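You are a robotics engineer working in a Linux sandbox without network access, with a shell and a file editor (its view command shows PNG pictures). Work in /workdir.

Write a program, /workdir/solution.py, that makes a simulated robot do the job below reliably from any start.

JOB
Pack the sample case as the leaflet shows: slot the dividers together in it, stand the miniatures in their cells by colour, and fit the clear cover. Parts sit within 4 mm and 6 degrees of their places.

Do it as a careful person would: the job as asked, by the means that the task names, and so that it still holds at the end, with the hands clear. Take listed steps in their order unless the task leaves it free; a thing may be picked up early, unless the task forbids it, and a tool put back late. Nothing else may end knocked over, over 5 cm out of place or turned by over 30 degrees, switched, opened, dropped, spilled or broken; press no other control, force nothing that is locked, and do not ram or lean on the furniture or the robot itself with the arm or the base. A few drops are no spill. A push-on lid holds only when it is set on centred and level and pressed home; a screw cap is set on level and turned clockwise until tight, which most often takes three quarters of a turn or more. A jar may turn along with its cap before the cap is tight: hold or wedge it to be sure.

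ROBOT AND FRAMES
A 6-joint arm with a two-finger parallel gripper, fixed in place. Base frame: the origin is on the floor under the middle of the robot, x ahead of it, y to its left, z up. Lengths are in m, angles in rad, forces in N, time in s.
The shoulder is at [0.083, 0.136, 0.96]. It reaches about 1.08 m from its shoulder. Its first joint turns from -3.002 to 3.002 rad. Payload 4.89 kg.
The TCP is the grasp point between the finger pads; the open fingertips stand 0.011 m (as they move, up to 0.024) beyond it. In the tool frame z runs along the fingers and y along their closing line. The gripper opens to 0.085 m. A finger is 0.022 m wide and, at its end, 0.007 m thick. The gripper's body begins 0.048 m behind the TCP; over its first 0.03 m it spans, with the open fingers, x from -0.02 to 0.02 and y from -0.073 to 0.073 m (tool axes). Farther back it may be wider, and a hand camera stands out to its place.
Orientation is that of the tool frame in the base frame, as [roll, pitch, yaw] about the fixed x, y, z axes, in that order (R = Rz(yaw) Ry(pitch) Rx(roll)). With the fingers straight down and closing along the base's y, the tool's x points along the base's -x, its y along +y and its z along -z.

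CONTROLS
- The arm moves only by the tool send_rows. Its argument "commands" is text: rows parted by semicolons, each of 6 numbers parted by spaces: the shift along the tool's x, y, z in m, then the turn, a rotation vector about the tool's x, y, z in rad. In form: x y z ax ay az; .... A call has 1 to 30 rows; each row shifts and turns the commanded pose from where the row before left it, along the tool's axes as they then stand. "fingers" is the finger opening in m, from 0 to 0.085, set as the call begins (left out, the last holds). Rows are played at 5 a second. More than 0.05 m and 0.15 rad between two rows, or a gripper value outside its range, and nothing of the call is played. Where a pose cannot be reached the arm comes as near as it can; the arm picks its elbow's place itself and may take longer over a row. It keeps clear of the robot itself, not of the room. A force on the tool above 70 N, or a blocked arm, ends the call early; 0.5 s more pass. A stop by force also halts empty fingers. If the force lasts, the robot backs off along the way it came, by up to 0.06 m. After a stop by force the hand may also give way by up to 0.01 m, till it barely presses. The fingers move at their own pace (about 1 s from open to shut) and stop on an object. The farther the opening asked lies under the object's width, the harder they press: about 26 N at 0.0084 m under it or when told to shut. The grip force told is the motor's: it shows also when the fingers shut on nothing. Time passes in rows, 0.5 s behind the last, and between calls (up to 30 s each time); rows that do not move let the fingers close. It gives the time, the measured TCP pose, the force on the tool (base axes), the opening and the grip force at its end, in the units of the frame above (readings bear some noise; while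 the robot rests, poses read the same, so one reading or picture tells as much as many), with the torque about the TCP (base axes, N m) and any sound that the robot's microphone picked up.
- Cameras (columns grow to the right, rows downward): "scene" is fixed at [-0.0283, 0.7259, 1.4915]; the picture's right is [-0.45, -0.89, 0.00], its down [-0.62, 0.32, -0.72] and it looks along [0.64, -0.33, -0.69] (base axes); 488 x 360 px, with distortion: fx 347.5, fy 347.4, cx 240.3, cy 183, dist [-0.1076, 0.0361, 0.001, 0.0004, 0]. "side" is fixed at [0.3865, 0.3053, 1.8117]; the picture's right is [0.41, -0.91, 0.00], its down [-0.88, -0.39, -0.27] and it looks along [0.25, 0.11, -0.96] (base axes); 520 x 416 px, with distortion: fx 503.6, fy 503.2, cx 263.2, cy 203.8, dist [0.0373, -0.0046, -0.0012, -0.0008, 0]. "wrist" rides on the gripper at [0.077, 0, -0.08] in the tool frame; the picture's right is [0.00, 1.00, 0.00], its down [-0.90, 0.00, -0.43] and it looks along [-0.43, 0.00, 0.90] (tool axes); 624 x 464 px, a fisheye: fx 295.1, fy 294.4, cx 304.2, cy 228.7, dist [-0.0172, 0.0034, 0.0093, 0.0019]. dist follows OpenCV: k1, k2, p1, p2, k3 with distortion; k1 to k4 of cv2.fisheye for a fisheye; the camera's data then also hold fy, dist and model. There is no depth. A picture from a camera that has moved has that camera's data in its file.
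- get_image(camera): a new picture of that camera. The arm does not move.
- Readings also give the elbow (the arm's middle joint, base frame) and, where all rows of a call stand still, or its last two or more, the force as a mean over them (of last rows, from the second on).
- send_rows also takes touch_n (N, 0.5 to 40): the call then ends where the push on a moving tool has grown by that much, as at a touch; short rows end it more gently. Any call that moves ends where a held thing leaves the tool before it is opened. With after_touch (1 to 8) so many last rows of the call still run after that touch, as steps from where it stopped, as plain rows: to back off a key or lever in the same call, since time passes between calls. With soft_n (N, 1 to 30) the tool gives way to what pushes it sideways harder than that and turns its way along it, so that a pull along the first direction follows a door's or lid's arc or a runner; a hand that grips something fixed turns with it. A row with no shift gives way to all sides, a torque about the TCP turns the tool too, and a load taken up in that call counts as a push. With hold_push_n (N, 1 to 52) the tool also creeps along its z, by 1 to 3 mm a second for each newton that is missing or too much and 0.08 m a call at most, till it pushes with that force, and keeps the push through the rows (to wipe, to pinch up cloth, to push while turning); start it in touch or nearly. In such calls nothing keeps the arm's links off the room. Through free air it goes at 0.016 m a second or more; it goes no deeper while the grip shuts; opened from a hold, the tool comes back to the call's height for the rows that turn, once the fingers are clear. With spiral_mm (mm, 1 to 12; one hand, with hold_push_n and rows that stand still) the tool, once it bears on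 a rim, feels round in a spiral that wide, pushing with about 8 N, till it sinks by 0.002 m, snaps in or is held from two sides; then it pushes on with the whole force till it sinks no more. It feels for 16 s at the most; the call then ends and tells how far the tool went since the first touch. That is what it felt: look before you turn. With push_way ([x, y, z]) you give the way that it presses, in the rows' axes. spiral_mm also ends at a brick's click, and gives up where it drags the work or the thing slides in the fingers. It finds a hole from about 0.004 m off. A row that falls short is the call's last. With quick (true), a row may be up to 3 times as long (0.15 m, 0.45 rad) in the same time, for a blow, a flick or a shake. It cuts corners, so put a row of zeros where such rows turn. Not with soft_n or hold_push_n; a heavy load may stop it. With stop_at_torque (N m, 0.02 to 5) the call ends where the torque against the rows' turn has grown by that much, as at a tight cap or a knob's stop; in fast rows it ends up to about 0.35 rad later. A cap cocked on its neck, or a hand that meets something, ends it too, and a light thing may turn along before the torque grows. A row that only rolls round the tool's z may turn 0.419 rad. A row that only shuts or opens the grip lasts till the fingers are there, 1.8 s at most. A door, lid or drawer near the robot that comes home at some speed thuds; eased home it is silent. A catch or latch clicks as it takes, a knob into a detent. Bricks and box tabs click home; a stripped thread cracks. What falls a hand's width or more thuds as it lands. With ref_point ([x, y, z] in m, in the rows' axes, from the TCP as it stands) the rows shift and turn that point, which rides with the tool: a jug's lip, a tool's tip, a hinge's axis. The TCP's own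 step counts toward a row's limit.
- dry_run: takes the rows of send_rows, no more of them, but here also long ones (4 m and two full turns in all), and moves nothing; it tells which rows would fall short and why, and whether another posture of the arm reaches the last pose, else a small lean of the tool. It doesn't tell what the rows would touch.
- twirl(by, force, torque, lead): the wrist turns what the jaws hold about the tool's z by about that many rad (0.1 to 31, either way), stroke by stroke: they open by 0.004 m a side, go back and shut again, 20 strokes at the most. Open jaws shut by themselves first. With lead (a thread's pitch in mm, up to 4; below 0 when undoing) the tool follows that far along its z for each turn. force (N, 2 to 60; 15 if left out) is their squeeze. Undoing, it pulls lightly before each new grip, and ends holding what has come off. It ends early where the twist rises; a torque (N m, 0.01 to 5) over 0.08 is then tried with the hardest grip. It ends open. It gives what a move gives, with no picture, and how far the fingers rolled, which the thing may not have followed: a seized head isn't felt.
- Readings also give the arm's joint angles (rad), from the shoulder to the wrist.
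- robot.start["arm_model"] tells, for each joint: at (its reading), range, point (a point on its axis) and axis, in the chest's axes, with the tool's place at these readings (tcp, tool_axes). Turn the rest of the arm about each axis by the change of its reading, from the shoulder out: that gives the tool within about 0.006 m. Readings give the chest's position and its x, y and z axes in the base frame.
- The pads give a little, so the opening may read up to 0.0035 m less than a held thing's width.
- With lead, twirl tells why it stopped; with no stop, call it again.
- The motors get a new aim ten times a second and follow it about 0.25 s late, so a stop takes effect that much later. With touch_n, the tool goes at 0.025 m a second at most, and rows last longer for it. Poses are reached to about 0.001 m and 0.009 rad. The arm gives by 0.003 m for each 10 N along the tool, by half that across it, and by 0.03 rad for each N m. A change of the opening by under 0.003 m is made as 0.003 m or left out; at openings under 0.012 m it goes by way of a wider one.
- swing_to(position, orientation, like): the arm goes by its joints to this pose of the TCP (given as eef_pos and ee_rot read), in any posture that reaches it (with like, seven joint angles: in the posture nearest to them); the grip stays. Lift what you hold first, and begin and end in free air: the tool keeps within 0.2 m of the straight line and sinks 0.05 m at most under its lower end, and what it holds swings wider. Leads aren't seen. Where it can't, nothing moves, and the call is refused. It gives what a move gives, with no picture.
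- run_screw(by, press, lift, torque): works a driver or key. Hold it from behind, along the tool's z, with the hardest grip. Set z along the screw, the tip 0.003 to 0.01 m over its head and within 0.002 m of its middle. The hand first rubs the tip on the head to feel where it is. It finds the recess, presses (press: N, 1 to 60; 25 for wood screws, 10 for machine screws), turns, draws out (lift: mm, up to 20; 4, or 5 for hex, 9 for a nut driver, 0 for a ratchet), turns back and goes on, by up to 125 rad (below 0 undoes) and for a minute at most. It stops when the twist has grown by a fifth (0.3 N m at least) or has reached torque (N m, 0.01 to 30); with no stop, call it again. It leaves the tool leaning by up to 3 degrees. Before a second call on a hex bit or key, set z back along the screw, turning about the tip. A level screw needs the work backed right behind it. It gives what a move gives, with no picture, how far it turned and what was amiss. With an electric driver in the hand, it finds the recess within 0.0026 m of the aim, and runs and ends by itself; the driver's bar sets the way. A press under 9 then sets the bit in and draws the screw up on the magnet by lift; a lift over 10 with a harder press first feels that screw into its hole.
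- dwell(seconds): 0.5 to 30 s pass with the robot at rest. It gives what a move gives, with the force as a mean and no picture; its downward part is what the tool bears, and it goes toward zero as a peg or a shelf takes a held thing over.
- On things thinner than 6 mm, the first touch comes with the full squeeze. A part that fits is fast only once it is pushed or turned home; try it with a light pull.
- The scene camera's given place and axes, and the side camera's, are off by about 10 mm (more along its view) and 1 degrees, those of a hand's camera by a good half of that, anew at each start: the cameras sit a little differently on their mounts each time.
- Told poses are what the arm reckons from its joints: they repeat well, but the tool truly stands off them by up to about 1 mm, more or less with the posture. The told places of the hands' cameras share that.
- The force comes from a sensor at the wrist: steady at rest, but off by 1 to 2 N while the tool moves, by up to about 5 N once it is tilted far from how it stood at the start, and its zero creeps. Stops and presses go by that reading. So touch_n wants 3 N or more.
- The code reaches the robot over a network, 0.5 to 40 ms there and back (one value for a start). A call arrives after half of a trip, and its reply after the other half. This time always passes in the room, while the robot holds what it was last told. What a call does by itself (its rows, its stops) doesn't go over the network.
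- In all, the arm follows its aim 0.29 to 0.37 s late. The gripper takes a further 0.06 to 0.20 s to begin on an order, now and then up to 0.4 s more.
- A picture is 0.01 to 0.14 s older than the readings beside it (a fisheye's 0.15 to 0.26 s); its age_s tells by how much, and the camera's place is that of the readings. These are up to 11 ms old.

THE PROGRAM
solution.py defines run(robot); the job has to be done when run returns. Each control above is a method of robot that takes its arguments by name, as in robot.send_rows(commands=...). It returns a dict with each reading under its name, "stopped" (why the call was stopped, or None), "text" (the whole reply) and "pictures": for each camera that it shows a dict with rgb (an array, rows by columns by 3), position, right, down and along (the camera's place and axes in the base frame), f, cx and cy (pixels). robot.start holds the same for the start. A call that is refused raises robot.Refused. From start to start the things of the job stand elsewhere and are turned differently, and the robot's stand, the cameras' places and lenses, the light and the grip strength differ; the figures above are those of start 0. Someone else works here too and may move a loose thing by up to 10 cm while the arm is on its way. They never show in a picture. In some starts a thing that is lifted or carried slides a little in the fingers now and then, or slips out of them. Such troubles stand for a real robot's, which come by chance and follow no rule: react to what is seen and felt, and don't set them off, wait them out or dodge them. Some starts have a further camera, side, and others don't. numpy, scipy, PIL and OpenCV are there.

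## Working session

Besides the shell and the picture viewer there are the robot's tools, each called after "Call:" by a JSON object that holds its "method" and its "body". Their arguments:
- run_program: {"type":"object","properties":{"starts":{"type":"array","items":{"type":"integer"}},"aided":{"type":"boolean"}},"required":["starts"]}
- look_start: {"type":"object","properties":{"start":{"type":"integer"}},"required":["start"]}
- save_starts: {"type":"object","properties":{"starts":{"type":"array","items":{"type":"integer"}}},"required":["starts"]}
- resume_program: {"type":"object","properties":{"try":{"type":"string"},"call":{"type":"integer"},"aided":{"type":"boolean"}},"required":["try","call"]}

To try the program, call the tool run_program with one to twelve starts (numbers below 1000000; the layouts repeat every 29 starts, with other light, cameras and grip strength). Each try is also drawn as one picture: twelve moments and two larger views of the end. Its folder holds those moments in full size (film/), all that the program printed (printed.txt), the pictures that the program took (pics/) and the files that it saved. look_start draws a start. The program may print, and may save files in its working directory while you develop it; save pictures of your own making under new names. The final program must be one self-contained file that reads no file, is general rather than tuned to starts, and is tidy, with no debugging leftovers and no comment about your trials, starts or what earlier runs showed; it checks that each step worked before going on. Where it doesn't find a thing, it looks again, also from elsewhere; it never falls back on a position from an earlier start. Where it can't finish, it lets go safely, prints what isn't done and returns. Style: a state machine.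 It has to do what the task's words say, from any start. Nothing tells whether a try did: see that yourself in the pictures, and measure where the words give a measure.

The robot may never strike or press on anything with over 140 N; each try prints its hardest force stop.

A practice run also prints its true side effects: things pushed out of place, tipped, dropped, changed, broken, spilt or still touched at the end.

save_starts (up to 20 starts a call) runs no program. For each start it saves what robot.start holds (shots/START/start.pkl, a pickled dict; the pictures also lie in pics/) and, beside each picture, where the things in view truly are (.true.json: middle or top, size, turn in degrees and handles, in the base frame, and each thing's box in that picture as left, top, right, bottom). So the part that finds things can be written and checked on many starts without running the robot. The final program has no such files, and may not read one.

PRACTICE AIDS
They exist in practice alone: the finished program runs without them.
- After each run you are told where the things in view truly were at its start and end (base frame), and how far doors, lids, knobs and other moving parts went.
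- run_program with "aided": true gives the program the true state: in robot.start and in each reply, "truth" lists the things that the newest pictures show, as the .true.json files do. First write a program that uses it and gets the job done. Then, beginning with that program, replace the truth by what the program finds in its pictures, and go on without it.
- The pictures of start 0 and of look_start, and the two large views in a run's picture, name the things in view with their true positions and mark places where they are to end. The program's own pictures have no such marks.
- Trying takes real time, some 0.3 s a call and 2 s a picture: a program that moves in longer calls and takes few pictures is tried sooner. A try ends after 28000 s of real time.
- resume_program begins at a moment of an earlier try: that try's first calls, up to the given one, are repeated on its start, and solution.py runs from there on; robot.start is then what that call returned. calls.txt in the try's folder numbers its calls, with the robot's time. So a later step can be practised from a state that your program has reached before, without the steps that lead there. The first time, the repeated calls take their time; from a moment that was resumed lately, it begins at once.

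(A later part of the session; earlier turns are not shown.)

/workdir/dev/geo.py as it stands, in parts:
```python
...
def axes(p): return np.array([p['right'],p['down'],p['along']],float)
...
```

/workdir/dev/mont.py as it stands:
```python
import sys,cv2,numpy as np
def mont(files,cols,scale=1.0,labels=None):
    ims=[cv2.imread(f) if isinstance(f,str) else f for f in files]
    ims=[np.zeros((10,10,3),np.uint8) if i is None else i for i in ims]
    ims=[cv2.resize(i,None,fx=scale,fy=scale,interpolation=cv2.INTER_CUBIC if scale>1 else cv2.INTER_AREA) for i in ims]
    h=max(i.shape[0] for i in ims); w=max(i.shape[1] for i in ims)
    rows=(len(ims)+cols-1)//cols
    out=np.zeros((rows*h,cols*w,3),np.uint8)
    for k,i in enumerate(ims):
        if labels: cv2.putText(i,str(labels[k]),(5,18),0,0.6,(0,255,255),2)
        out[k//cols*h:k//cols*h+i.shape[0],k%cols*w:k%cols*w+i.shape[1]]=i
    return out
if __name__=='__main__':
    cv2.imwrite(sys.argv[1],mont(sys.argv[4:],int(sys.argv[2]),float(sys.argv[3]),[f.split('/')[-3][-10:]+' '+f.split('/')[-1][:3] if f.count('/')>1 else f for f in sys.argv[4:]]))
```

View /workdir/tmp/a.png

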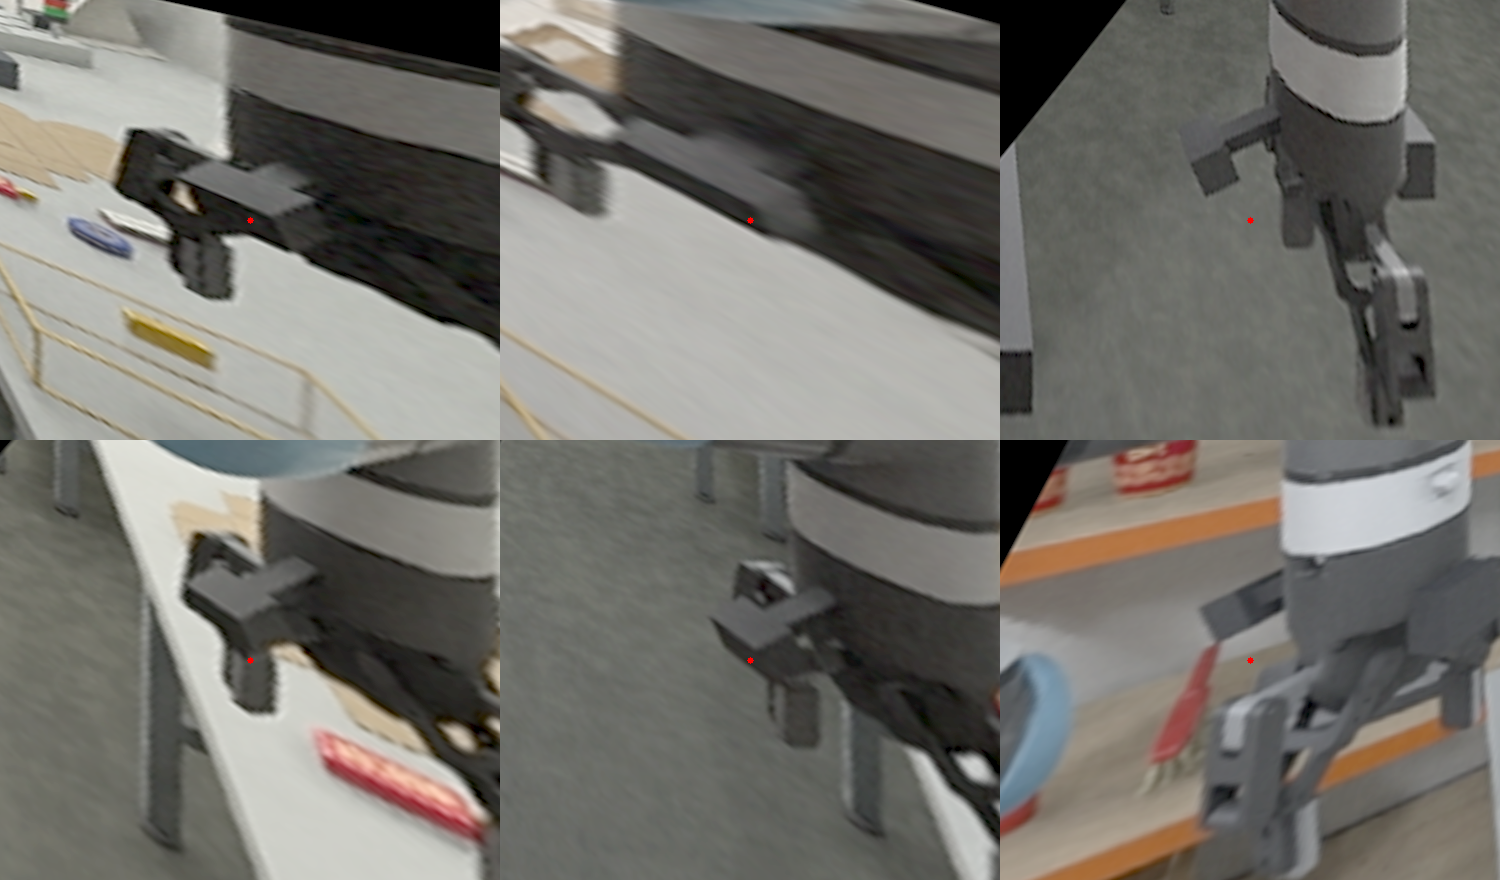

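```bash
cd /workdir/dev; cat > p1_arm.py <<'E'
import itertools
import math
from dataclasses import dataclass, field

import cv2
import numpy as np
from scipy.ndimage import gaussian_filter1d
from scipy.spatial.transform import Rotation

MM = 0.001
DEG = math.pi / 180
UP = np.array([0.0, 0.0, 1.0])


# ---------------------------------------------------------------- geometry

def unit(v):
    return v / np.linalg.norm(v, axis=-1, keepdims=True)


def wrap(angle, period=2 * math.pi):
    return (angle + period / 2) % period - period / 2


def heading(angle):
    return np.array([math.cos(angle), math.sin(angle), 0.0])


def bearing(v):
    return math.atan2(v[1], v[0])


def turn(rotvec):
    return cv2.Rodrigues(np.asarray(rotvec, float))[0]


def turn_of(matrix):
    return Rotation.from_matrix(matrix).as_rotvec()


class Pose:
    """A rigid placement: position p and axes R (as columns)."""

    def __init__(self, p=(0, 0, 0), R=None):
        self.p = np.array(p, float)
        self.R = np.eye(3) if R is None else np.array(R, float)

    @staticmethod
    def level(p, yaw):
        return Pose(p, turn(yaw * UP))

    @property
    def yaw(self):
        return bearing(self.R[:, 0])

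    def __matmul__(self, other):
        return Pose(self(other.p), self.R @ other.R)

    def __call__(self, points):
        return np.asarray(points, float) @ self.R.T + self.p

    def inverse(self):
        return Pose(-self.p @ self.R, self.R.T)

    def shifted(self, by):
        return Pose(self.p + by, self.R)

    def raised(self, by):
        return self.shifted(by * UP)

    def at_height(self, z):
        return self.raised(z - self.p[2])

    def nudged(self, twist):
        """The pose after a shift and a turn in its own axes."""
        return self @ Pose(twist[:3], turn(twist[3:]))


def hand_axes(facing, lean=0.0, side=0.0):
    """Tool axes with the fingers down and the camera looking along the bearing `facing`.

    `lean` swings the fingertips along that bearing, `side` swings them to its left.
    """
    ahead, left = heading(facing), heading(facing + math.pi / 2)
    return turn(side * ahead) @ turn(-lean * left) @ np.column_stack([-ahead, left, -UP])


# ---------------------------------------------------------------- the arm

SHOULDER = np.array([0.06, 0.0, 0.96])
WRIST_OFFSET, WRIST_LINK, HAND_LENGTH = 0.127, 0.100, 0.242
STRETCH = 0.811
ROLL_LIMIT = 165 * DEG
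CAMERA_ON_HAND = np.array([0.077, 0.0, -0.080])
ROW_SHIFT, ROW_TURN, ROWS_PER_CALL = 0.045, 0.14, 30


def posture(pose):
    """Shoulder-to-wrist distance, first joint and last joint that a tool pose needs."""
    z = pose.R[:, 2]
    wrist = pose.p - HAND_LENGTH * z - SHOULDER
    swing = bearing(wrist) - math.asin(min(1.0, WRIST_OFFSET / math.hypot(*wrist[:2])))
    across = heading(swing + math.pi / 2)
    link = unit(np.cross(z, across))
    stretch = np.linalg.norm(wrist - WRIST_LINK * link - WRIST_OFFSET * across)
    roll = math.atan2(-pose.R[:, 0] @ np.cross(z, link), -pose.R[:, 0] @ link)
    return stretch, swing, roll


def reachable(*poses, spare=0.0):
    needs = [posture(pose) for pose in poses]
    return all(0.25 < stretch < STRETCH - spare and abs(roll) < ROLL_LIMIT for stretch, _, roll in needs)


def drawn_in(pose):
    """The pose moved towards the shoulder as far as the arm's length demands."""
    inward = -heading(bearing(pose.p - SHOULDER))
    for _ in range(20):
        excess = posture(pose)[0] - STRETCH - 0.002
        if excess < 0:
            break
        pose = pose.shifted(inward * (excess + 0.0005))
    return pose


def blend(start, goal):
    """A function from 0..1 to the poses of a straight move that keeps the last joint in range."""
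    ends = []
    for pose in (start, goal):
        z = pose.R[:, 2]
        axis = np.cross(-UP, z)
        tilt = axis * math.acos(np.clip(-z[2], -1, 1)) / max(np.linalg.norm(axis), 1e-9)
        facing = bearing(-turn(-tilt) @ pose.R[:, 0])
        _, swing, roll = posture(pose)
        ends.append(np.r_[pose.p, tilt, swing - roll + wrap(facing - swing + roll)])

    def between(share):
        v = ends[0] + share * (ends[1] - ends[0])
        return Pose(v[:3], turn(v[3:6]) @ hand_axes(v[6]))

    return between, abs(ends[1][6] - ends[0][6]) + np.linalg.norm(ends[1][3:6] - ends[0][3:6])


class Arm:
    """Moves the tool in base coordinates and keeps the newest readings."""

    def __init__(self, robot):
        self.robot = robot
        self.opening = None
        self.note(robot.start)

    def note(self, reply):
        self.pose = Pose(reply["eef_pos"], Rotation.from_euler("xyz", reply["ee_rot"]).as_matrix())
        self.force = np.array(reply.get("mean force", reply["ft_force"]), float)
        self.width = reply["gripper_width"]
        self.squeeze = reply["finger_force"]
        self.stopped = reply["stopped"]

    def play(self, poses, **options):
        """Sends the poses as rows; True if all of them were played."""
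        rows = []
        for before, after in zip([self.pose] + poses, poses):
            step = before.inverse() @ after
            rows.append(" ".join("%.6f" % v for v in np.r_[step.p, turn_of(step.R)]))
        for first in range(0, len(rows), ROWS_PER_CALL):
            self.note(self.robot.send_rows(commands=";".join(rows[first:first + ROWS_PER_CALL]), **options))
            if self.stopped:
                return False
        return True

    def move(self, *goals, step=ROW_SHIFT, rest=0, **options):
        """Straight moves through the goals, with `rest` still rows at the end."""
        poses, start = [], self.pose
        for goal in goals:
            between, angle = blend(start, goal)
            count = math.ceil(max(np.linalg.norm(goal.p - start.p) / step, angle / ROW_TURN, 1e-6))
            while True:
                leg = [drawn_in(between((i + 1) / count)) for i in range(count)]
                if all(np.linalg.norm(a.p - b.p) < 0.049 for a, b in zip([start] + leg, leg)):
                    break
                count += 1
            poses += leg
            start = leg[-1]
        return self.play(poses + [start] * rest, **options)

    def settle_at(self, goal, within=0.25 * MM, **options):
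        """Moves to the goal and trims away what the arm falls short by."""
        done = self.move(goal, rest=2, **options)
        for _ in range(2):
            miss = self.pose.inverse() @ goal
            if not done or np.linalg.norm(miss.p) + 0.08 * np.linalg.norm(turn_of(miss.R)) < within:
                break
            done = self.move(goal, rest=2)
        return done

    def feel(self, by, newtons=4.0, step=5 * MM):
        """A slow shift that ends at a touch; True if it touched."""
        return not self.move(self.pose.shifted(by), step=step, touch_n=newtons)

    def fingers(self, opening):
        self.play([self.pose], fingers=opening)

    def wait(self, seconds=0.5):
        self.note(self.robot.dwell(seconds=seconds))
E
cat > devtail.py <<'E'


# ======== development only
import pickle, time
class Recorder:
    def __init__(s, robot):
        s._r = robot; s.start = robot.start; s.Refused = robot.Refused; s.log = [('start', {}, robot.start)]; s.n = 0
    def __getattr__(s, name):
        f = getattr(s._r, name)
        def call(**kw):
            r = f(**kw); s.n += 1; s.log.append((name, kw, r)); return r
        return call
    def tag(s, name, **kw): s.log.append(('tag', dict(kw, name=name), None))
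    def dump(s): pickle.dump(s.log, open('log.pkl', 'wb'))
E
cat > x_data.py <<'E'
def show(arm,name,goal=None):
    e='' if goal is None else 'err %s %s'%(((arm.pose.p-goal.p)*1e3).round(2),(turn_of(arm.pose.R@goal.R.T)*1e3).round(1))
    print(name,e,'F',arm.force,'w',arm.width,arm.squeeze,arm.stopped)
def run(robot):
    robot=Recorder(robot)
    try: body(robot)
    finally: robot.dump()
def body(robot):
    arm=Arm(robot); T=robot.start['truth']; Z=0.74
    def pic(name,cam='wrist'):
        robot.tag(name); return robot.get_image(camera=cam)
    def view(name,c,R):
        g=drawn_in(Pose(np.array(c)-R@CAMERA_ON_HAND,R)); arm.move(g,rest=2); show(arm,name,g); return pic(name)
    sc=robot.start['pictures']['scene']; aim=sc['position']+sc['along']*(Z-sc['position'][2])/sc['along'][2]
    az=bearing(aim-SHOULDER); r=math.hypot(*(aim-SHOULDER)[:2])
    for k,da in enumerate((-0.4,0,0.4)):
        view('s%d'%k,SHOULDER*[1,1,0]+heading(az+da)*(r-0.05)+UP*1.17,hand_axes(az+da,-5*DEG))
    case=[t for t in T if t['name']=='sample case'][0]; C=np.array(case['centre'])*[1,1,0]; az=bearing(C-SHOULDER); cy=case['yaw']*DEG
    a0=az+wrap(cy-az,math.pi/2)
    for k,(da,lean,side,back,h) in enumerate(((0,0,0,.04,.23),(90,0,0,.04,.23),(0,30,0,.16,.2),(0,-20,0,-.04,.23),(-90,0,0,.04,.23),(0,0,25,.04,.23))):
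        R=hand_axes(a0+da*DEG,lean*DEG,side*DEG)
        view('c%d'%k,C-heading(a0+da*DEG)*back-heading(a0+da*DEG+math.pi/2)*side*0.004+UP*(Z+h),R)
    D=[t for t in T if 'divider' in t['name']]; D.sort(key=lambda t:t['centre'][0]+t['centre'][1])
    rc=np.mean([t['centre'] for t in D],0)*[1,1,0]; u=heading(-45*DEG); v=heading(45*DEG)
    view('r0',rc-v*0.12+UP*0.98,hand_axes(45*DEG,15*DEG))
    view('r1',rc-u*0.06-v*0.03+UP*0.96,hand_axes(-45*DEG,5*DEG,20*DEG))
    K=rc-v*0.2+u*0.02
    view('k0',K-u*0.04+UP*1.0,hand_axes(-45*DEG))
    arm.fingers(0.03)
    for k,t in enumerate([t for t in T if 'mini' in t['name']][::2]):
        P=np.array(t['centre'])*[1,1,0]; az=bearing(P-SHOULDER)
        for lean in (0,10,20,-30,-40,-45):
            R=hand_axes(az+(0 if lean>=0 else 150*DEG),lean*DEG); g=Pose(P+UP*0.89,R)
            if reachable(g): break
        arm.move(drawn_in(g.at_height(0.95))); arm.move(g,rest=2); show(arm,'b%d %d'%(k,lean),g); pic('b%d'%k); arm.move(drawn_in(g.at_height(0.95)))
E
cat > build.sh <<'E'
#!/bin/sh
cd /workdir/dev; cat "$@" > ../solution.py
E
chmod +x build.sh; ./build.sh p1_arm.py devtail.py x_data.py
python3 - <<'E'
from p1_arm import *
import pickle
for n,r,l in pickle.load(open('../runs/004_start0/log.pkl','rb')):
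    p=Pose(l['eef_pos'],Rotation.from_euler('xyz',l['ee_rot']).as_matrix()); q=l['joint angles']
    print(np.round(posture(p),3),round(math.sqrt(.425**2+.392**2+2*.425*.392*math.cos(q[3])),3),q[0],q[6])
E
```

```text
[ 0.603  0.302 -0.483] 0.602 0.29 -0.496
[ 0.55   0.492 -0.169] 0.549 0.48 -0.176
[ 0.579  0.427 -0.208] 0.578 0.417 -0.215
[0.652 0.411 0.079] 0.651 0.401 0.07
[0.635 0.38  0.048] 0.634 0.37 0.038
[ 0.623  0.481 -1.424] 0.622 0.471 -1.433
[0.373 0.406 0.055] 0.371 0.391 0.042
[ 0.739  0.134 -0.637] 0.738 0.126 -0.644
[0.703 0.249 1.02 ] 0.702 0.241 1.011
[ 0.656  0.003 -0.696] 0.654 -0.007 -0.705
[ 0.656  0.004 -0.695] 0.654 -0.005 -0.705
```

```bash
cd /workdir/dev; sed -i 's/= 0.127, 0.100, 0.242/= 0.133, 0.100, 0.242/' p1_arm.py; sed -i "s/    print(name,e,'F',arm.force,'w',arm.width,arm.squeeze,arm.stopped)/    print(name,e,'F',arm.force,'w',arm.width,arm.squeeze,arm.stopped,file=open('notes.txt','a'))/" x_data.py; ./build.sh p1_arm.py devtail.py x_data.py
```

```text
(no output)
```

Call:
{"method": "run_program", "body": {"starts": [2,6,10,15,18,19,24,7], "aided": true}}

```text
start 2: the program ran to its end; ended at 61 s after 45 calls; force stops 0; side effects: none; picture: runs/006_start2/film.png
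truly, at the start (base frame, m): sample case middle [0.611, 0.4, 0.767], turned -69.0 degrees; long divider middle [0.868, 0.305, 0.768], turned -45.0 degrees; long divider middle [0.891, 0.326, 0.768], turned -45.0 degrees; short divider middle [0.806, 0.241, 0.768], turned -45.0 degrees; short divider middle [0.827, 0.262, 0.768], turned -45.0 degrees; short divider middle [0.848, 0.283, 0.768], turned -45.0 degrees; red miniature middle [0.394, 0.634, 0.789], turned -21.0 degrees; red miniature middle [0.279, 0.593, 0.789], turned 111.0 degrees; red miniature middle [0.491, 0.54, 0.789], turned -93.0 degrees; blue miniature middle [0.238, 0.648, 0.789], turned -97.0 degrees; blue miniature middle [0.326, 0.446, 0.789], turned -9.0 degrees; blue miniature middle [0.521, 0.73, 0.789], turned -153.0 degrees; green miniature middle [0.363, 0.706, 0.789], turned 154.0 degrees; green miniature middle [0.544, 0.597, 0.789], turned -50.0 degrees; green miniature middle [0.448, 0.478, 0.789], turned -15.0 degrees; white miniature middle [0.438, 0.825, 0.789], turned 29.0 degrees
truly, at the end (base frame, m): sample case middle [0.611, 0.4, 0.767], turned -69.0 degrees; long divider middle [0.868, 0.305, 0.768], turned -45.0 degrees; long divider middle [0.891, 0.326, 0.768], turned -45.0 degrees; short divider middle [0.806, 0.241, 0.768], turned -45.0 degrees; short divider middle [0.827, 0.262, 0.768], turned -45.0 degrees; short divider middle [0.848, 0.283, 0.768], turned -45.0 degrees; red miniature middle [0.394, 0.634, 0.789], turned -21.0 degrees; red miniature middle [0.279, 0.593, 0.789], turned 111.0 degrees; red miniature middle [0.491, 0.54, 0.789], turned -93.0 degrees; blue miniature middle [0.238, 0.648, 0.789], turned -97.0 degrees; blue miniature middle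 [0.326, 0.446, 0.789], turned -9.0 degrees; blue miniature middle [0.521, 0.73, 0.789], turned -153.0 degrees; green miniature middle [0.363, 0.706, 0.789], turned 154.0 degrees; green miniature middle [0.544, 0.597, 0.789], turned -50.0 degrees; green miniature middle [0.448, 0.478, 0.789], turned -15.0 degrees; white miniature middle [0.438, 0.825, 0.789], turned 29.0 degrees

start 6: the program ran to its end; ended at 62 s after 45 calls; force stops 0; side effects: none; picture: runs/006_start6/film.png
truly, at the start (base frame, m): sample case middle [0.673, 0.43, 0.767], turned 128.0 degrees; long divider middle [0.87, 0.304, 0.768], turned -45.0 degrees; long divider middle [0.891, 0.325, 0.768], turned -45.0 degrees; short divider middle [0.806, 0.24, 0.768], turned -45.0 degrees; short divider middle [0.827, 0.262, 0.768], turned -45.0 degrees; short divider middle [0.849, 0.283, 0.768], turned -45.0 degrees; red miniature middle [0.385, 0.638, 0.789], turned 55.0 degrees; red miniature middle [0.274, 0.661, 0.789], turned -14.0 degrees; red miniature middle [0.494, 0.553, 0.789], turned -57.0 degrees; blue miniature middle [0.235, 0.55, 0.789], turned -52.0 degrees; blue miniature middle [0.289, 0.494, 0.789], turned 129.0 degrees; blue miniature middle [0.571, 0.756, 0.789], turned 60.0 degrees; green miniature middle [0.31, 0.756, 0.789], turned 137.0 degrees; green miniature middle [0.607, 0.575, 0.789], turned -125.0 degrees; green miniature middle [0.386, 0.462, 0.789], turned -95.0 degrees; white miniature middle [0.502, 0.714, 0.789], turned 61.0 degrees
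truly, at the end (base frame, m): sample case middle [0.673, 0.43, 0.767], turned 128.0 degrees; long divider middle [0.87, 0.304, 0.768], turned -45.0 degrees; long divider middle [0.891, 0.325, 0.768], turned -45.0 degrees; short divider middle [0.806, 0.24, 0.768], turned -45.0 degrees; short divider middle [0.827, 0.262, 0.768], turned -45.0 degrees; short divider middle [0.849, 0.283, 0.768], turned -45.0 degrees; red miniature middle [0.385, 0.638, 0.789], turned 55.0 degrees; red miniature middle [0.274, 0.661, 0.789], turned -14.0 degrees; red miniature middle [0.494, 0.553, 0.789], turned -57.0 degrees; blue miniature middle [0.235, 0.55, 0.789], turned -52.0 degrees; blue miniature middle [0.289, 0.494, 0.789], turned 129.0 degrees; blue miniature middle [0.571, 0.756, 0.789], turned 60.0 degrees; green miniature middle [0.31, 0.756, 0.789], turned 137.0 degrees; green miniature middle [0.607, 0.575, 0.789], turned -125.0 degrees; green miniature middle [0.386, 0.462, 0.789], turned -95.0 degrees; white miniature middle [0.502, 0.714, 0.789], turned 61.0 degrees

start 10: the program ran to its end; ended at 61 s after 45 calls; force stops 0; side effects: none; picture: runs/006_start10/film.png
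truly, at the start (base frame, m): sample case middle [0.556, 0.422, 0.767], turned 165.0 degrees; long divider middle [0.834, 0.339, 0.768], turned -45.0 degrees; long divider middle [0.856, 0.361, 0.768], turned -45.0 degrees; short divider middle [0.768, 0.279, 0.768], turned -45.0 degrees; short divider middle [0.792, 0.297, 0.768], turned -45.0 degrees; short divider middle [0.813, 0.318, 0.768], turned -45.0 degrees; red miniature middle [0.481, 0.604, 0.789], turned -19.0 degrees; red miniature middle [0.364, 0.691, 0.789], turned 76.0 degrees; red miniature middle [0.415, 0.643, 0.789], turned 147.0 degrees; blue miniature middle [0.219, 0.744, 0.789], turned -118.0 degrees; blue miniature middle [0.247, 0.53, 0.789], turned 15.0 degrees; blue miniature middle [0.468, 0.713, 0.789], turned 84.0 degrees; green miniature middle [0.28, 0.675, 0.789], turned 57.0 degrees; green miniature middle [0.533, 0.645, 0.789], turned 33.0 degrees; green miniature middle [0.417, 0.521, 0.789], turned -72.0 degrees; white miniature middle [0.415, 0.755, 0.789], turned -145.0 degrees
truly, at the end (base frame, m): sample case middle [0.556, 0.422, 0.767], turned 165.0 degrees; long divider middle [0.834, 0.339, 0.768], turned -45.0 degrees; long divider middle [0.856, 0.361, 0.768], turned -45.0 degrees; short divider middle [0.768, 0.279, 0.768], turned -45.0 degrees; short divider middle [0.792, 0.297, 0.768], turned -45.0 degrees; short divider middle [0.813, 0.318, 0.768], turned -45.0 degrees; red miniature middle [0.481, 0.604, 0.789], turned -19.0 degrees; red miniature middle [0.364, 0.691, 0.789], turned 76.0 degrees; red miniature middle [0.415, 0.643, 0.789], turned 147.0 degrees; blue miniature middle [0.219, 0.744, 0.789], turned -118.0 degrees; blue miniature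 middle [0.247, 0.53, 0.789], turned 15.0 degrees; blue miniature middle [0.468, 0.713, 0.789], turned 84.0 degrees; green miniature middle [0.28, 0.675, 0.789], turned 57.0 degrees; green miniature middle [0.533, 0.645, 0.789], turned 33.0 degrees; green miniature middle [0.417, 0.521, 0.789], turned -72.0 degrees; white miniature middle [0.415, 0.755, 0.789], turned -145.0 degrees

start 15: the program ran to its end; ended at 65 s after 45 calls; force stops 0; side effects: none; picture: runs/006_start15/film.png
truly, at the start (base frame, m): sample case middle [0.648, 0.486, 0.767], turned -44.0 degrees; long divider middle [0.905, 0.41, 0.768], turned -45.0 degrees; long divider middle [0.926, 0.431, 0.768], turned -45.0 degrees; short divider middle [0.841, 0.346, 0.768], turned -45.0 degrees; short divider middle [0.863, 0.368, 0.768], turned -45.0 degrees; short divider middle [0.884, 0.389, 0.768], turned -45.0 degrees; red miniature middle [0.447, 0.859, 0.789], turned 71.0 degrees; red miniature middle [0.352, 0.738, 0.789], turned 44.0 degrees; red miniature middle [0.493, 0.568, 0.789], turned 93.0 degrees; blue miniature middle [0.22, 0.723, 0.789], turned -120.0 degrees; blue miniature middle [0.316, 0.662, 0.789], turned 180.0 degrees; blue miniature middle [0.53, 0.781, 0.789], turned -31.0 degrees; green miniature middle [0.264, 0.793, 0.789], turned -147.0 degrees; green miniature middle [0.632, 0.691, 0.789], turned 95.0 degrees; green miniature middle [0.535, 0.705, 0.789], turned -130.0 degrees; white miniature middle [0.479, 0.952, 0.789], turned 132.0 degrees
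truly, at the end (base frame, m): sample case middle [0.648, 0.486, 0.767], turned -44.0 degrees; long divider middle [0.905, 0.41, 0.768], turned -45.0 degrees; long divider middle [0.926, 0.431, 0.768], turned -45.0 degrees; short divider middle [0.841, 0.346, 0.768], turned -45.0 degrees; short divider middle [0.863, 0.368, 0.768], turned -45.0 degrees; short divider middle [0.884, 0.389, 0.768], turned -45.0 degrees; red miniature middle [0.447, 0.859, 0.789], turned 71.0 degrees; red miniature middle [0.352, 0.738, 0.789], turned 44.0 degrees; red miniature middle [0.493, 0.568, 0.789], turned 93.0 degrees; blue miniature middle [0.22, 0.723, 0.789], turned -120.0 degrees; blue miniature middle [0.316, 0.662, 0.789], turned 180.0 degrees; blue miniature middle [0.53, 0.781, 0.789], turned -31.0 degrees; green miniature middle [0.264, 0.793, 0.789], turned -147.0 degrees; green miniature middle [0.632, 0.691, 0.789], turned 95.0 degrees; green miniature middle [0.535, 0.705, 0.789], turned -130.0 degrees; white miniature middle [0.479, 0.952, 0.789], turned 132.0 degrees

start 18: the program ran to its end; ended at 64 s after 45 calls; force stops 0; side effects: none; picture: runs/006_start18/film.png
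truly, at the start (base frame, m): sample case middle [0.632, 0.48, 0.767], turned -122.0 degrees; long divider middle [0.851, 0.394, 0.768], turned -45.0 degrees; long divider middle [0.889, 0.397, 0.768], turned -45.0 degrees; short divider middle [0.806, 0.311, 0.768], turned -45.0 degrees; short divider middle [0.827, 0.332, 0.768], turned -45.0 degrees; short divider middle [0.849, 0.354, 0.768], turned -45.0 degrees; red miniature middle [0.413, 0.665, 0.789], turned -16.0 degrees; red miniature middle [0.256, 0.683, 0.789], turned 165.0 degrees; red miniature middle [0.55, 0.61, 0.789], turned -37.0 degrees; blue miniature middle [0.218, 0.619, 0.789], turned 16.0 degrees; blue miniature middle [0.305, 0.555, 0.789], turned -86.0 degrees; blue miniature middle [0.534, 0.787, 0.789], turned -19.0 degrees; green miniature middle [0.347, 0.714, 0.789], turned -39.0 degrees; green miniature middle [0.506, 0.723, 0.789], turned 13.0 degrees; green miniature middle [0.449, 0.557, 0.789], turned 147.0 degrees; white miniature middle [0.42, 0.831, 0.789], turned -23.0 degrees
truly, at the end (base frame, m): sample case middle [0.632, 0.48, 0.767], turned -122.0 degrees; long divider middle [0.851, 0.394, 0.768], turned -45.0 degrees; long divider middle [0.889, 0.397, 0.768], turned -45.0 degrees; short divider middle [0.806, 0.311, 0.768], turned -45.0 degrees; short divider middle [0.827, 0.332, 0.768], turned -45.0 degrees; short divider middle [0.849, 0.354, 0.768], turned -45.0 degrees; red miniature middle [0.413, 0.665, 0.789], turned -16.0 degrees; red miniature middle [0.256, 0.683, 0.789], turned 165.0 degrees; red miniature middle [0.55, 0.61, 0.789], turned -37.0 degrees; blue miniature middle [0.218, 0.619, 0.789], turned 16.0 degrees; blue miniature middle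 [0.305, 0.555, 0.789], turned -86.0 degrees; blue miniature middle [0.534, 0.787, 0.789], turned -19.0 degrees; green miniature middle [0.347, 0.714, 0.789], turned -39.0 degrees; green miniature middle [0.506, 0.723, 0.789], turned 13.0 degrees; green miniature middle [0.449, 0.557, 0.789], turned 147.0 degrees; white miniature middle [0.42, 0.831, 0.789], turned -23.0 degrees

start 19: the program ran to its end; ended at 63 s after 45 calls; force stops 0; side effects: none; picture: runs/006_start19/film.png
truly, at the start (base frame, m): sample case middle [0.514, 0.395, 0.767], turned -165.0 degrees; long divider middle [0.799, 0.304, 0.768], turned -45.0 degrees; long divider middle [0.82, 0.325, 0.768], turned -45.0 degrees; short divider middle [0.735, 0.24, 0.768], turned -45.0 degrees; short divider middle [0.757, 0.262, 0.768], turned -45.0 degrees; short divider middle [0.778, 0.283, 0.768], turned -45.0 degrees; red miniature middle [0.294, 0.686, 0.789], turned 38.0 degrees; red miniature middle [0.142, 0.678, 0.789], turned -176.0 degrees; red miniature middle [0.489, 0.652, 0.789], turned -44.0 degrees; blue miniature middle [0.176, 0.626, 0.789], turned -41.0 degrees; blue miniature middle [0.192, 0.528, 0.789], turned 105.0 degrees; blue miniature middle [0.396, 0.674, 0.789], turned -36.0 degrees; green miniature middle [0.229, 0.757, 0.789], turned 103.0 degrees; green miniature middle [0.404, 0.502, 0.789], turned -113.0 degrees; green miniature middle [0.326, 0.566, 0.789], turned -67.0 degrees; white miniature middle [0.432, 0.739, 0.789], turned -179.0 degrees
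truly, at the end (base frame, m): sample case middle [0.514, 0.395, 0.767], turned -165.0 degrees; long divider middle [0.799, 0.304, 0.768], turned -45.0 degrees; long divider middle [0.82, 0.325, 0.768], turned -45.0 degrees; short divider middle [0.735, 0.24, 0.768], turned -45.0 degrees; short divider middle [0.757, 0.262, 0.768], turned -45.0 degrees; short divider middle [0.778, 0.283, 0.768], turned -45.0 degrees; red miniature middle [0.294, 0.686, 0.789], turned 38.0 degrees; red miniature middle [0.142, 0.678, 0.789], turned -176.0 degrees; red miniature middle [0.489, 0.652, 0.789], turned -44.0 degrees; blue miniature middle [0.176, 0.626, 0.789], turned -41.0 degrees; blue miniature middle [0.192, 0.528, 0.789], turned 105.0 degrees; blue miniature middle [0.396, 0.674, 0.789], turned -36.0 degrees; green miniature middle [0.229, 0.757, 0.789], turned 103.0 degrees; green miniature middle [0.404, 0.502, 0.789], turned -113.0 degrees; green miniature middle [0.326, 0.566, 0.789], turned -67.0 degrees; white miniature middle [0.432, 0.739, 0.789], turned -179.0 degrees

start 24: the program ran to its end; ended at 63 s after 45 calls; force stops 0; side effects: none; picture: runs/006_start24/film.png
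truly, at the start (base frame, m): sample case middle [0.645, 0.464, 0.767], turned -118.0 degrees; long divider middle [0.87, 0.375, 0.768], turned -45.0 degrees; long divider middle [0.891, 0.396, 0.768], turned -45.0 degrees; short divider middle [0.806, 0.311, 0.768], turned -45.0 degrees; short divider middle [0.827, 0.333, 0.768], turned -45.0 degrees; short divider middle [0.848, 0.354, 0.768], turned -45.0 degrees; red miniature middle [0.459, 0.678, 0.789], turned -139.0 degrees; red miniature middle [0.284, 0.762, 0.789], turned -171.0 degrees; red miniature middle [0.486, 0.594, 0.789], turned 21.0 degrees; blue miniature middle [0.194, 0.652, 0.789], turned 115.0 degrees; blue miniature middle [0.393, 0.623, 0.789], turned -59.0 degrees; blue miniature middle [0.624, 0.752, 0.789], turned -130.0 degrees; green miniature middle [0.438, 0.741, 0.789], turned 144.0 degrees; green miniature middle [0.578, 0.657, 0.789], turned -10.0 degrees; green miniature middle [0.417, 0.49, 0.789], turned 84.0 degrees; white miniature middle [0.656, 0.846, 0.789], turned -63.0 degrees
truly, at the end (base frame, m): sample case middle [0.645, 0.464, 0.767], turned -118.0 degrees; long divider middle [0.87, 0.375, 0.768], turned -45.0 degrees; long divider middle [0.891, 0.396, 0.768], turned -45.0 degrees; short divider middle [0.806, 0.311, 0.768], turned -45.0 degrees; short divider middle [0.827, 0.333, 0.768], turned -45.0 degrees; short divider middle [0.848, 0.354, 0.768], turned -45.0 degrees; red miniature middle [0.459, 0.678, 0.789], turned -139.0 degrees; red miniature middle [0.284, 0.762, 0.789], turned -171.0 degrees; red miniature middle [0.486, 0.594, 0.789], turned 21.0 degrees; blue miniature middle [0.194, 0.652, 0.789], turned 115.0 degrees; blue miniature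 middle [0.393, 0.623, 0.789], turned -59.0 degrees; blue miniature middle [0.624, 0.752, 0.789], turned -130.0 degrees; green miniature middle [0.438, 0.741, 0.789], turned 144.0 degrees; green miniature middle [0.578, 0.657, 0.789], turned -10.0 degrees; green miniature middle [0.417, 0.49, 0.789], turned 84.0 degrees; white miniature middle [0.656, 0.846, 0.789], turned -63.0 degrees

start 7: the program ran to its end; ended at 64 s after 45 calls; force stops 0; side effects: none; picture: runs/006_start7/film.png
truly, at the start (base frame, m): sample case middle [0.69, 0.529, 0.767], turned 110.0 degrees; long divider middle [0.907, 0.408, 0.768], turned -45.0 degrees; long divider middle [0.926, 0.431, 0.768], turned -45.0 degrees; short divider middle [0.841, 0.346, 0.768], turned -45.0 degrees; short divider middle [0.863, 0.368, 0.768], turned -45.0 degrees; short divider middle [0.884, 0.389, 0.768], turned -45.0 degrees; red miniature middle [0.526, 0.706, 0.789], turned -13.0 degrees; red miniature middle [0.298, 0.67, 0.789], turned 6.0 degrees; red miniature middle [0.463, 0.655, 0.789], turned -115.0 degrees; blue miniature middle [0.226, 0.723, 0.789], turned -80.0 degrees; blue miniature middle [0.419, 0.594, 0.789], turned 78.0 degrees; blue miniature middle [0.536, 0.787, 0.789], turned -25.0 degrees; green miniature middle [0.327, 0.836, 0.789], turned -2.0 degrees; green miniature middle [0.593, 0.739, 0.789], turned 68.0 degrees; green miniature middle [0.491, 0.436, 0.789], turned -164.0 degrees; white miniature middle [0.442, 0.836, 0.789], turned -13.0 degrees
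truly, at the end (base frame, m): sample case middle [0.69, 0.529, 0.767], turned 110.0 degrees; long divider middle [0.907, 0.408, 0.768], turned -45.0 degrees; long divider middle [0.926, 0.431, 0.768], turned -45.0 degrees; short divider middle [0.841, 0.346, 0.768], turned -45.0 degrees; short divider middle [0.863, 0.368, 0.768], turned -45.0 degrees; short divider middle [0.884, 0.389, 0.768], turned -45.0 degrees; red miniature middle [0.526, 0.706, 0.789], turned -13.0 degrees; red miniature middle [0.298, 0.67, 0.789], turned 6.0 degrees; red miniature middle [0.463, 0.655, 0.789], turned -115.0 degrees; blue miniature middle [0.226, 0.723, 0.789], turned -80.0 degrees; blue miniature middle [0.419, 0.594, 0.789], turned 78.0 degrees; blue miniature middle [0.536, 0.787, 0.789], turned -25.0 degrees; green miniature middle [0.327, 0.836, 0.789], turned -2.0 degrees; green miniature middle [0.593, 0.739, 0.789], turned 68.0 degrees; green miniature middle [0.491, 0.436, 0.789], turned -164.0 degrees; white miniature middle [0.442, 0.836, 0.789], turned -13.0 degrees
```

```bash
cd /workdir; ls runs; cat runs/*_start15/notes.txt
```

```text
002_start1
004_start0
005_start0
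006_start10
006_start15
006_start18
006_start19
006_start2
006_start24
006_start6
006_start7
s0 err [ 0.12 -1.05  0.31] [-4.8 -2.9 -4.3] F [-0.23 -0.1   0.89] w 0.0853 0.1 None
s1 err [-0.52 -0.16  0.91] [-0.7  5.1 -2.2] F [-0.24  0.27  0.31] w 0.0853 0.1 None
s2 err [-0.91 -1.84  0.51] [1.6 1.2 5. ] F [-0.5  -0.02  0.03] w 0.0853 0.1 None
c0 err [0.8  0.58 0.6 ] [-1.1 -4.  -0.3] F [ 0.41 -0.1  -0.17] w 0.0853 0.1 None
c1 err [-0.08  0.7   0.4 ] [ 4.7 -0.3 -0.1] F [ 0.17 -0.18  0.01] w 0.0853 0.1 None
c2 err [-0.16 -0.15  0.58] [ 1.   3.3 -1.5] F [-1.94 -0.28 -1.37] w 0.0853 0.0 None
c3 err [ 0.21 -0.69 -0.79] [ 1.8 -1.2  1.6] F [-0.04  0.32  1.46] w 0.0853 0.1 None
c4 err [0.08 0.2  0.8 ] [-2.6  5.3 -1.6] F [-0.05  0.02 -0.05] w 0.0853 0.1 None
c5 err [ 0.08 -0.14 -0.1 ] [ 0.2 -2.6 -5.3] F [1.75 1.08 1.64] w 0.0853 0.1 None
r0 err [-0.38  0.62  0.74] [-0.2 -4.7  4.3] F [-0.01 -0.89 -0.26] w 0.0853 0.0 None
r1 err [ 0.32  0.01 -0.12] [1.7 1.1 1.7] F [-1.6  -0.48 -1.01] w 0.0853 0.0 None
k0 err [0.22 0.73 0.8 ] [-1.7 -2.5 -3.2] F [-0.75 -0.36 -0.22] w 0.0853 0.0 None
b0 10 err [-0.6 -0.4  0. ] [7.4 8.1 5.9] F [ 0.15  0.01 -0.2 ] w 0.0299 0.1 None
b1 0 err [0.3 0.2 0.3] [-8.8 -1.6 -4.8] F [ 0.18  0.24 -0.24] w 0.0299 0.0 None
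b2 0 err [-0.6 -0.5  0.1] [ 0.6 -4.1 -3.2] F [ 0.19 -0.17 -0.4 ] w 0.0299 0.1 None
b3 0 err [ 0.4 -0.4  0. ] [ 0.9  3.5 -1.4] F [ 0.16  0.19 -0.19] w 0.0299 0.1 None
b4 0 err [-0.5 -0.3 -0.1] [-0.3 -4.1  4.7] F [ 0.2   0.04 -0.47] w 0.0299 0.2 None
```

```bash
cd /workdir/dev; cat > data.py <<'E'
import pickle,glob,numpy as np,cv2
from mont import mont
def rundir(r): return r if '/' in r else sorted(glob.glob('/workdir/runs/'+r))[-1]
def load(r):
    log=pickle.load(open(rundir(r)+'/log.pkl','rb')); out={}; name=None; last=log[0][2]
    for k,kw,rep in log:
        if k=='tag': name=kw['name']
        elif k=='get_image': out[name]=dict(list(rep['pictures'].values())[0],width=last['gripper_width'],reading=last)
        elif 'eef_pos' in rep: last=rep
    return out,log[0][2].get('truth')
SET=[2,6,10,15,18,19,24,7]
def bgr(p): return np.ascontiguousarray(p['rgb'][...,::-1])
E
python3 -c "
from data import *
ims=[];lab=[]
for s,ns in zip(SET,(('s0','b0'),('s1','r1'),('s2','b4'),('b4','k0'),('s2','b1'),('c0','b2'),('r1','b4'),('s0','c2'))):
    D,T=load('006_start%d'%s)
    for n in ns: ims.append(bgr(D[n])); lab.append('%d %s'%(s,n))
cv2.imwrite('../tmp/a.png',mont(ims,4,0.78,lab))
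"
```

```text
(no output)
```

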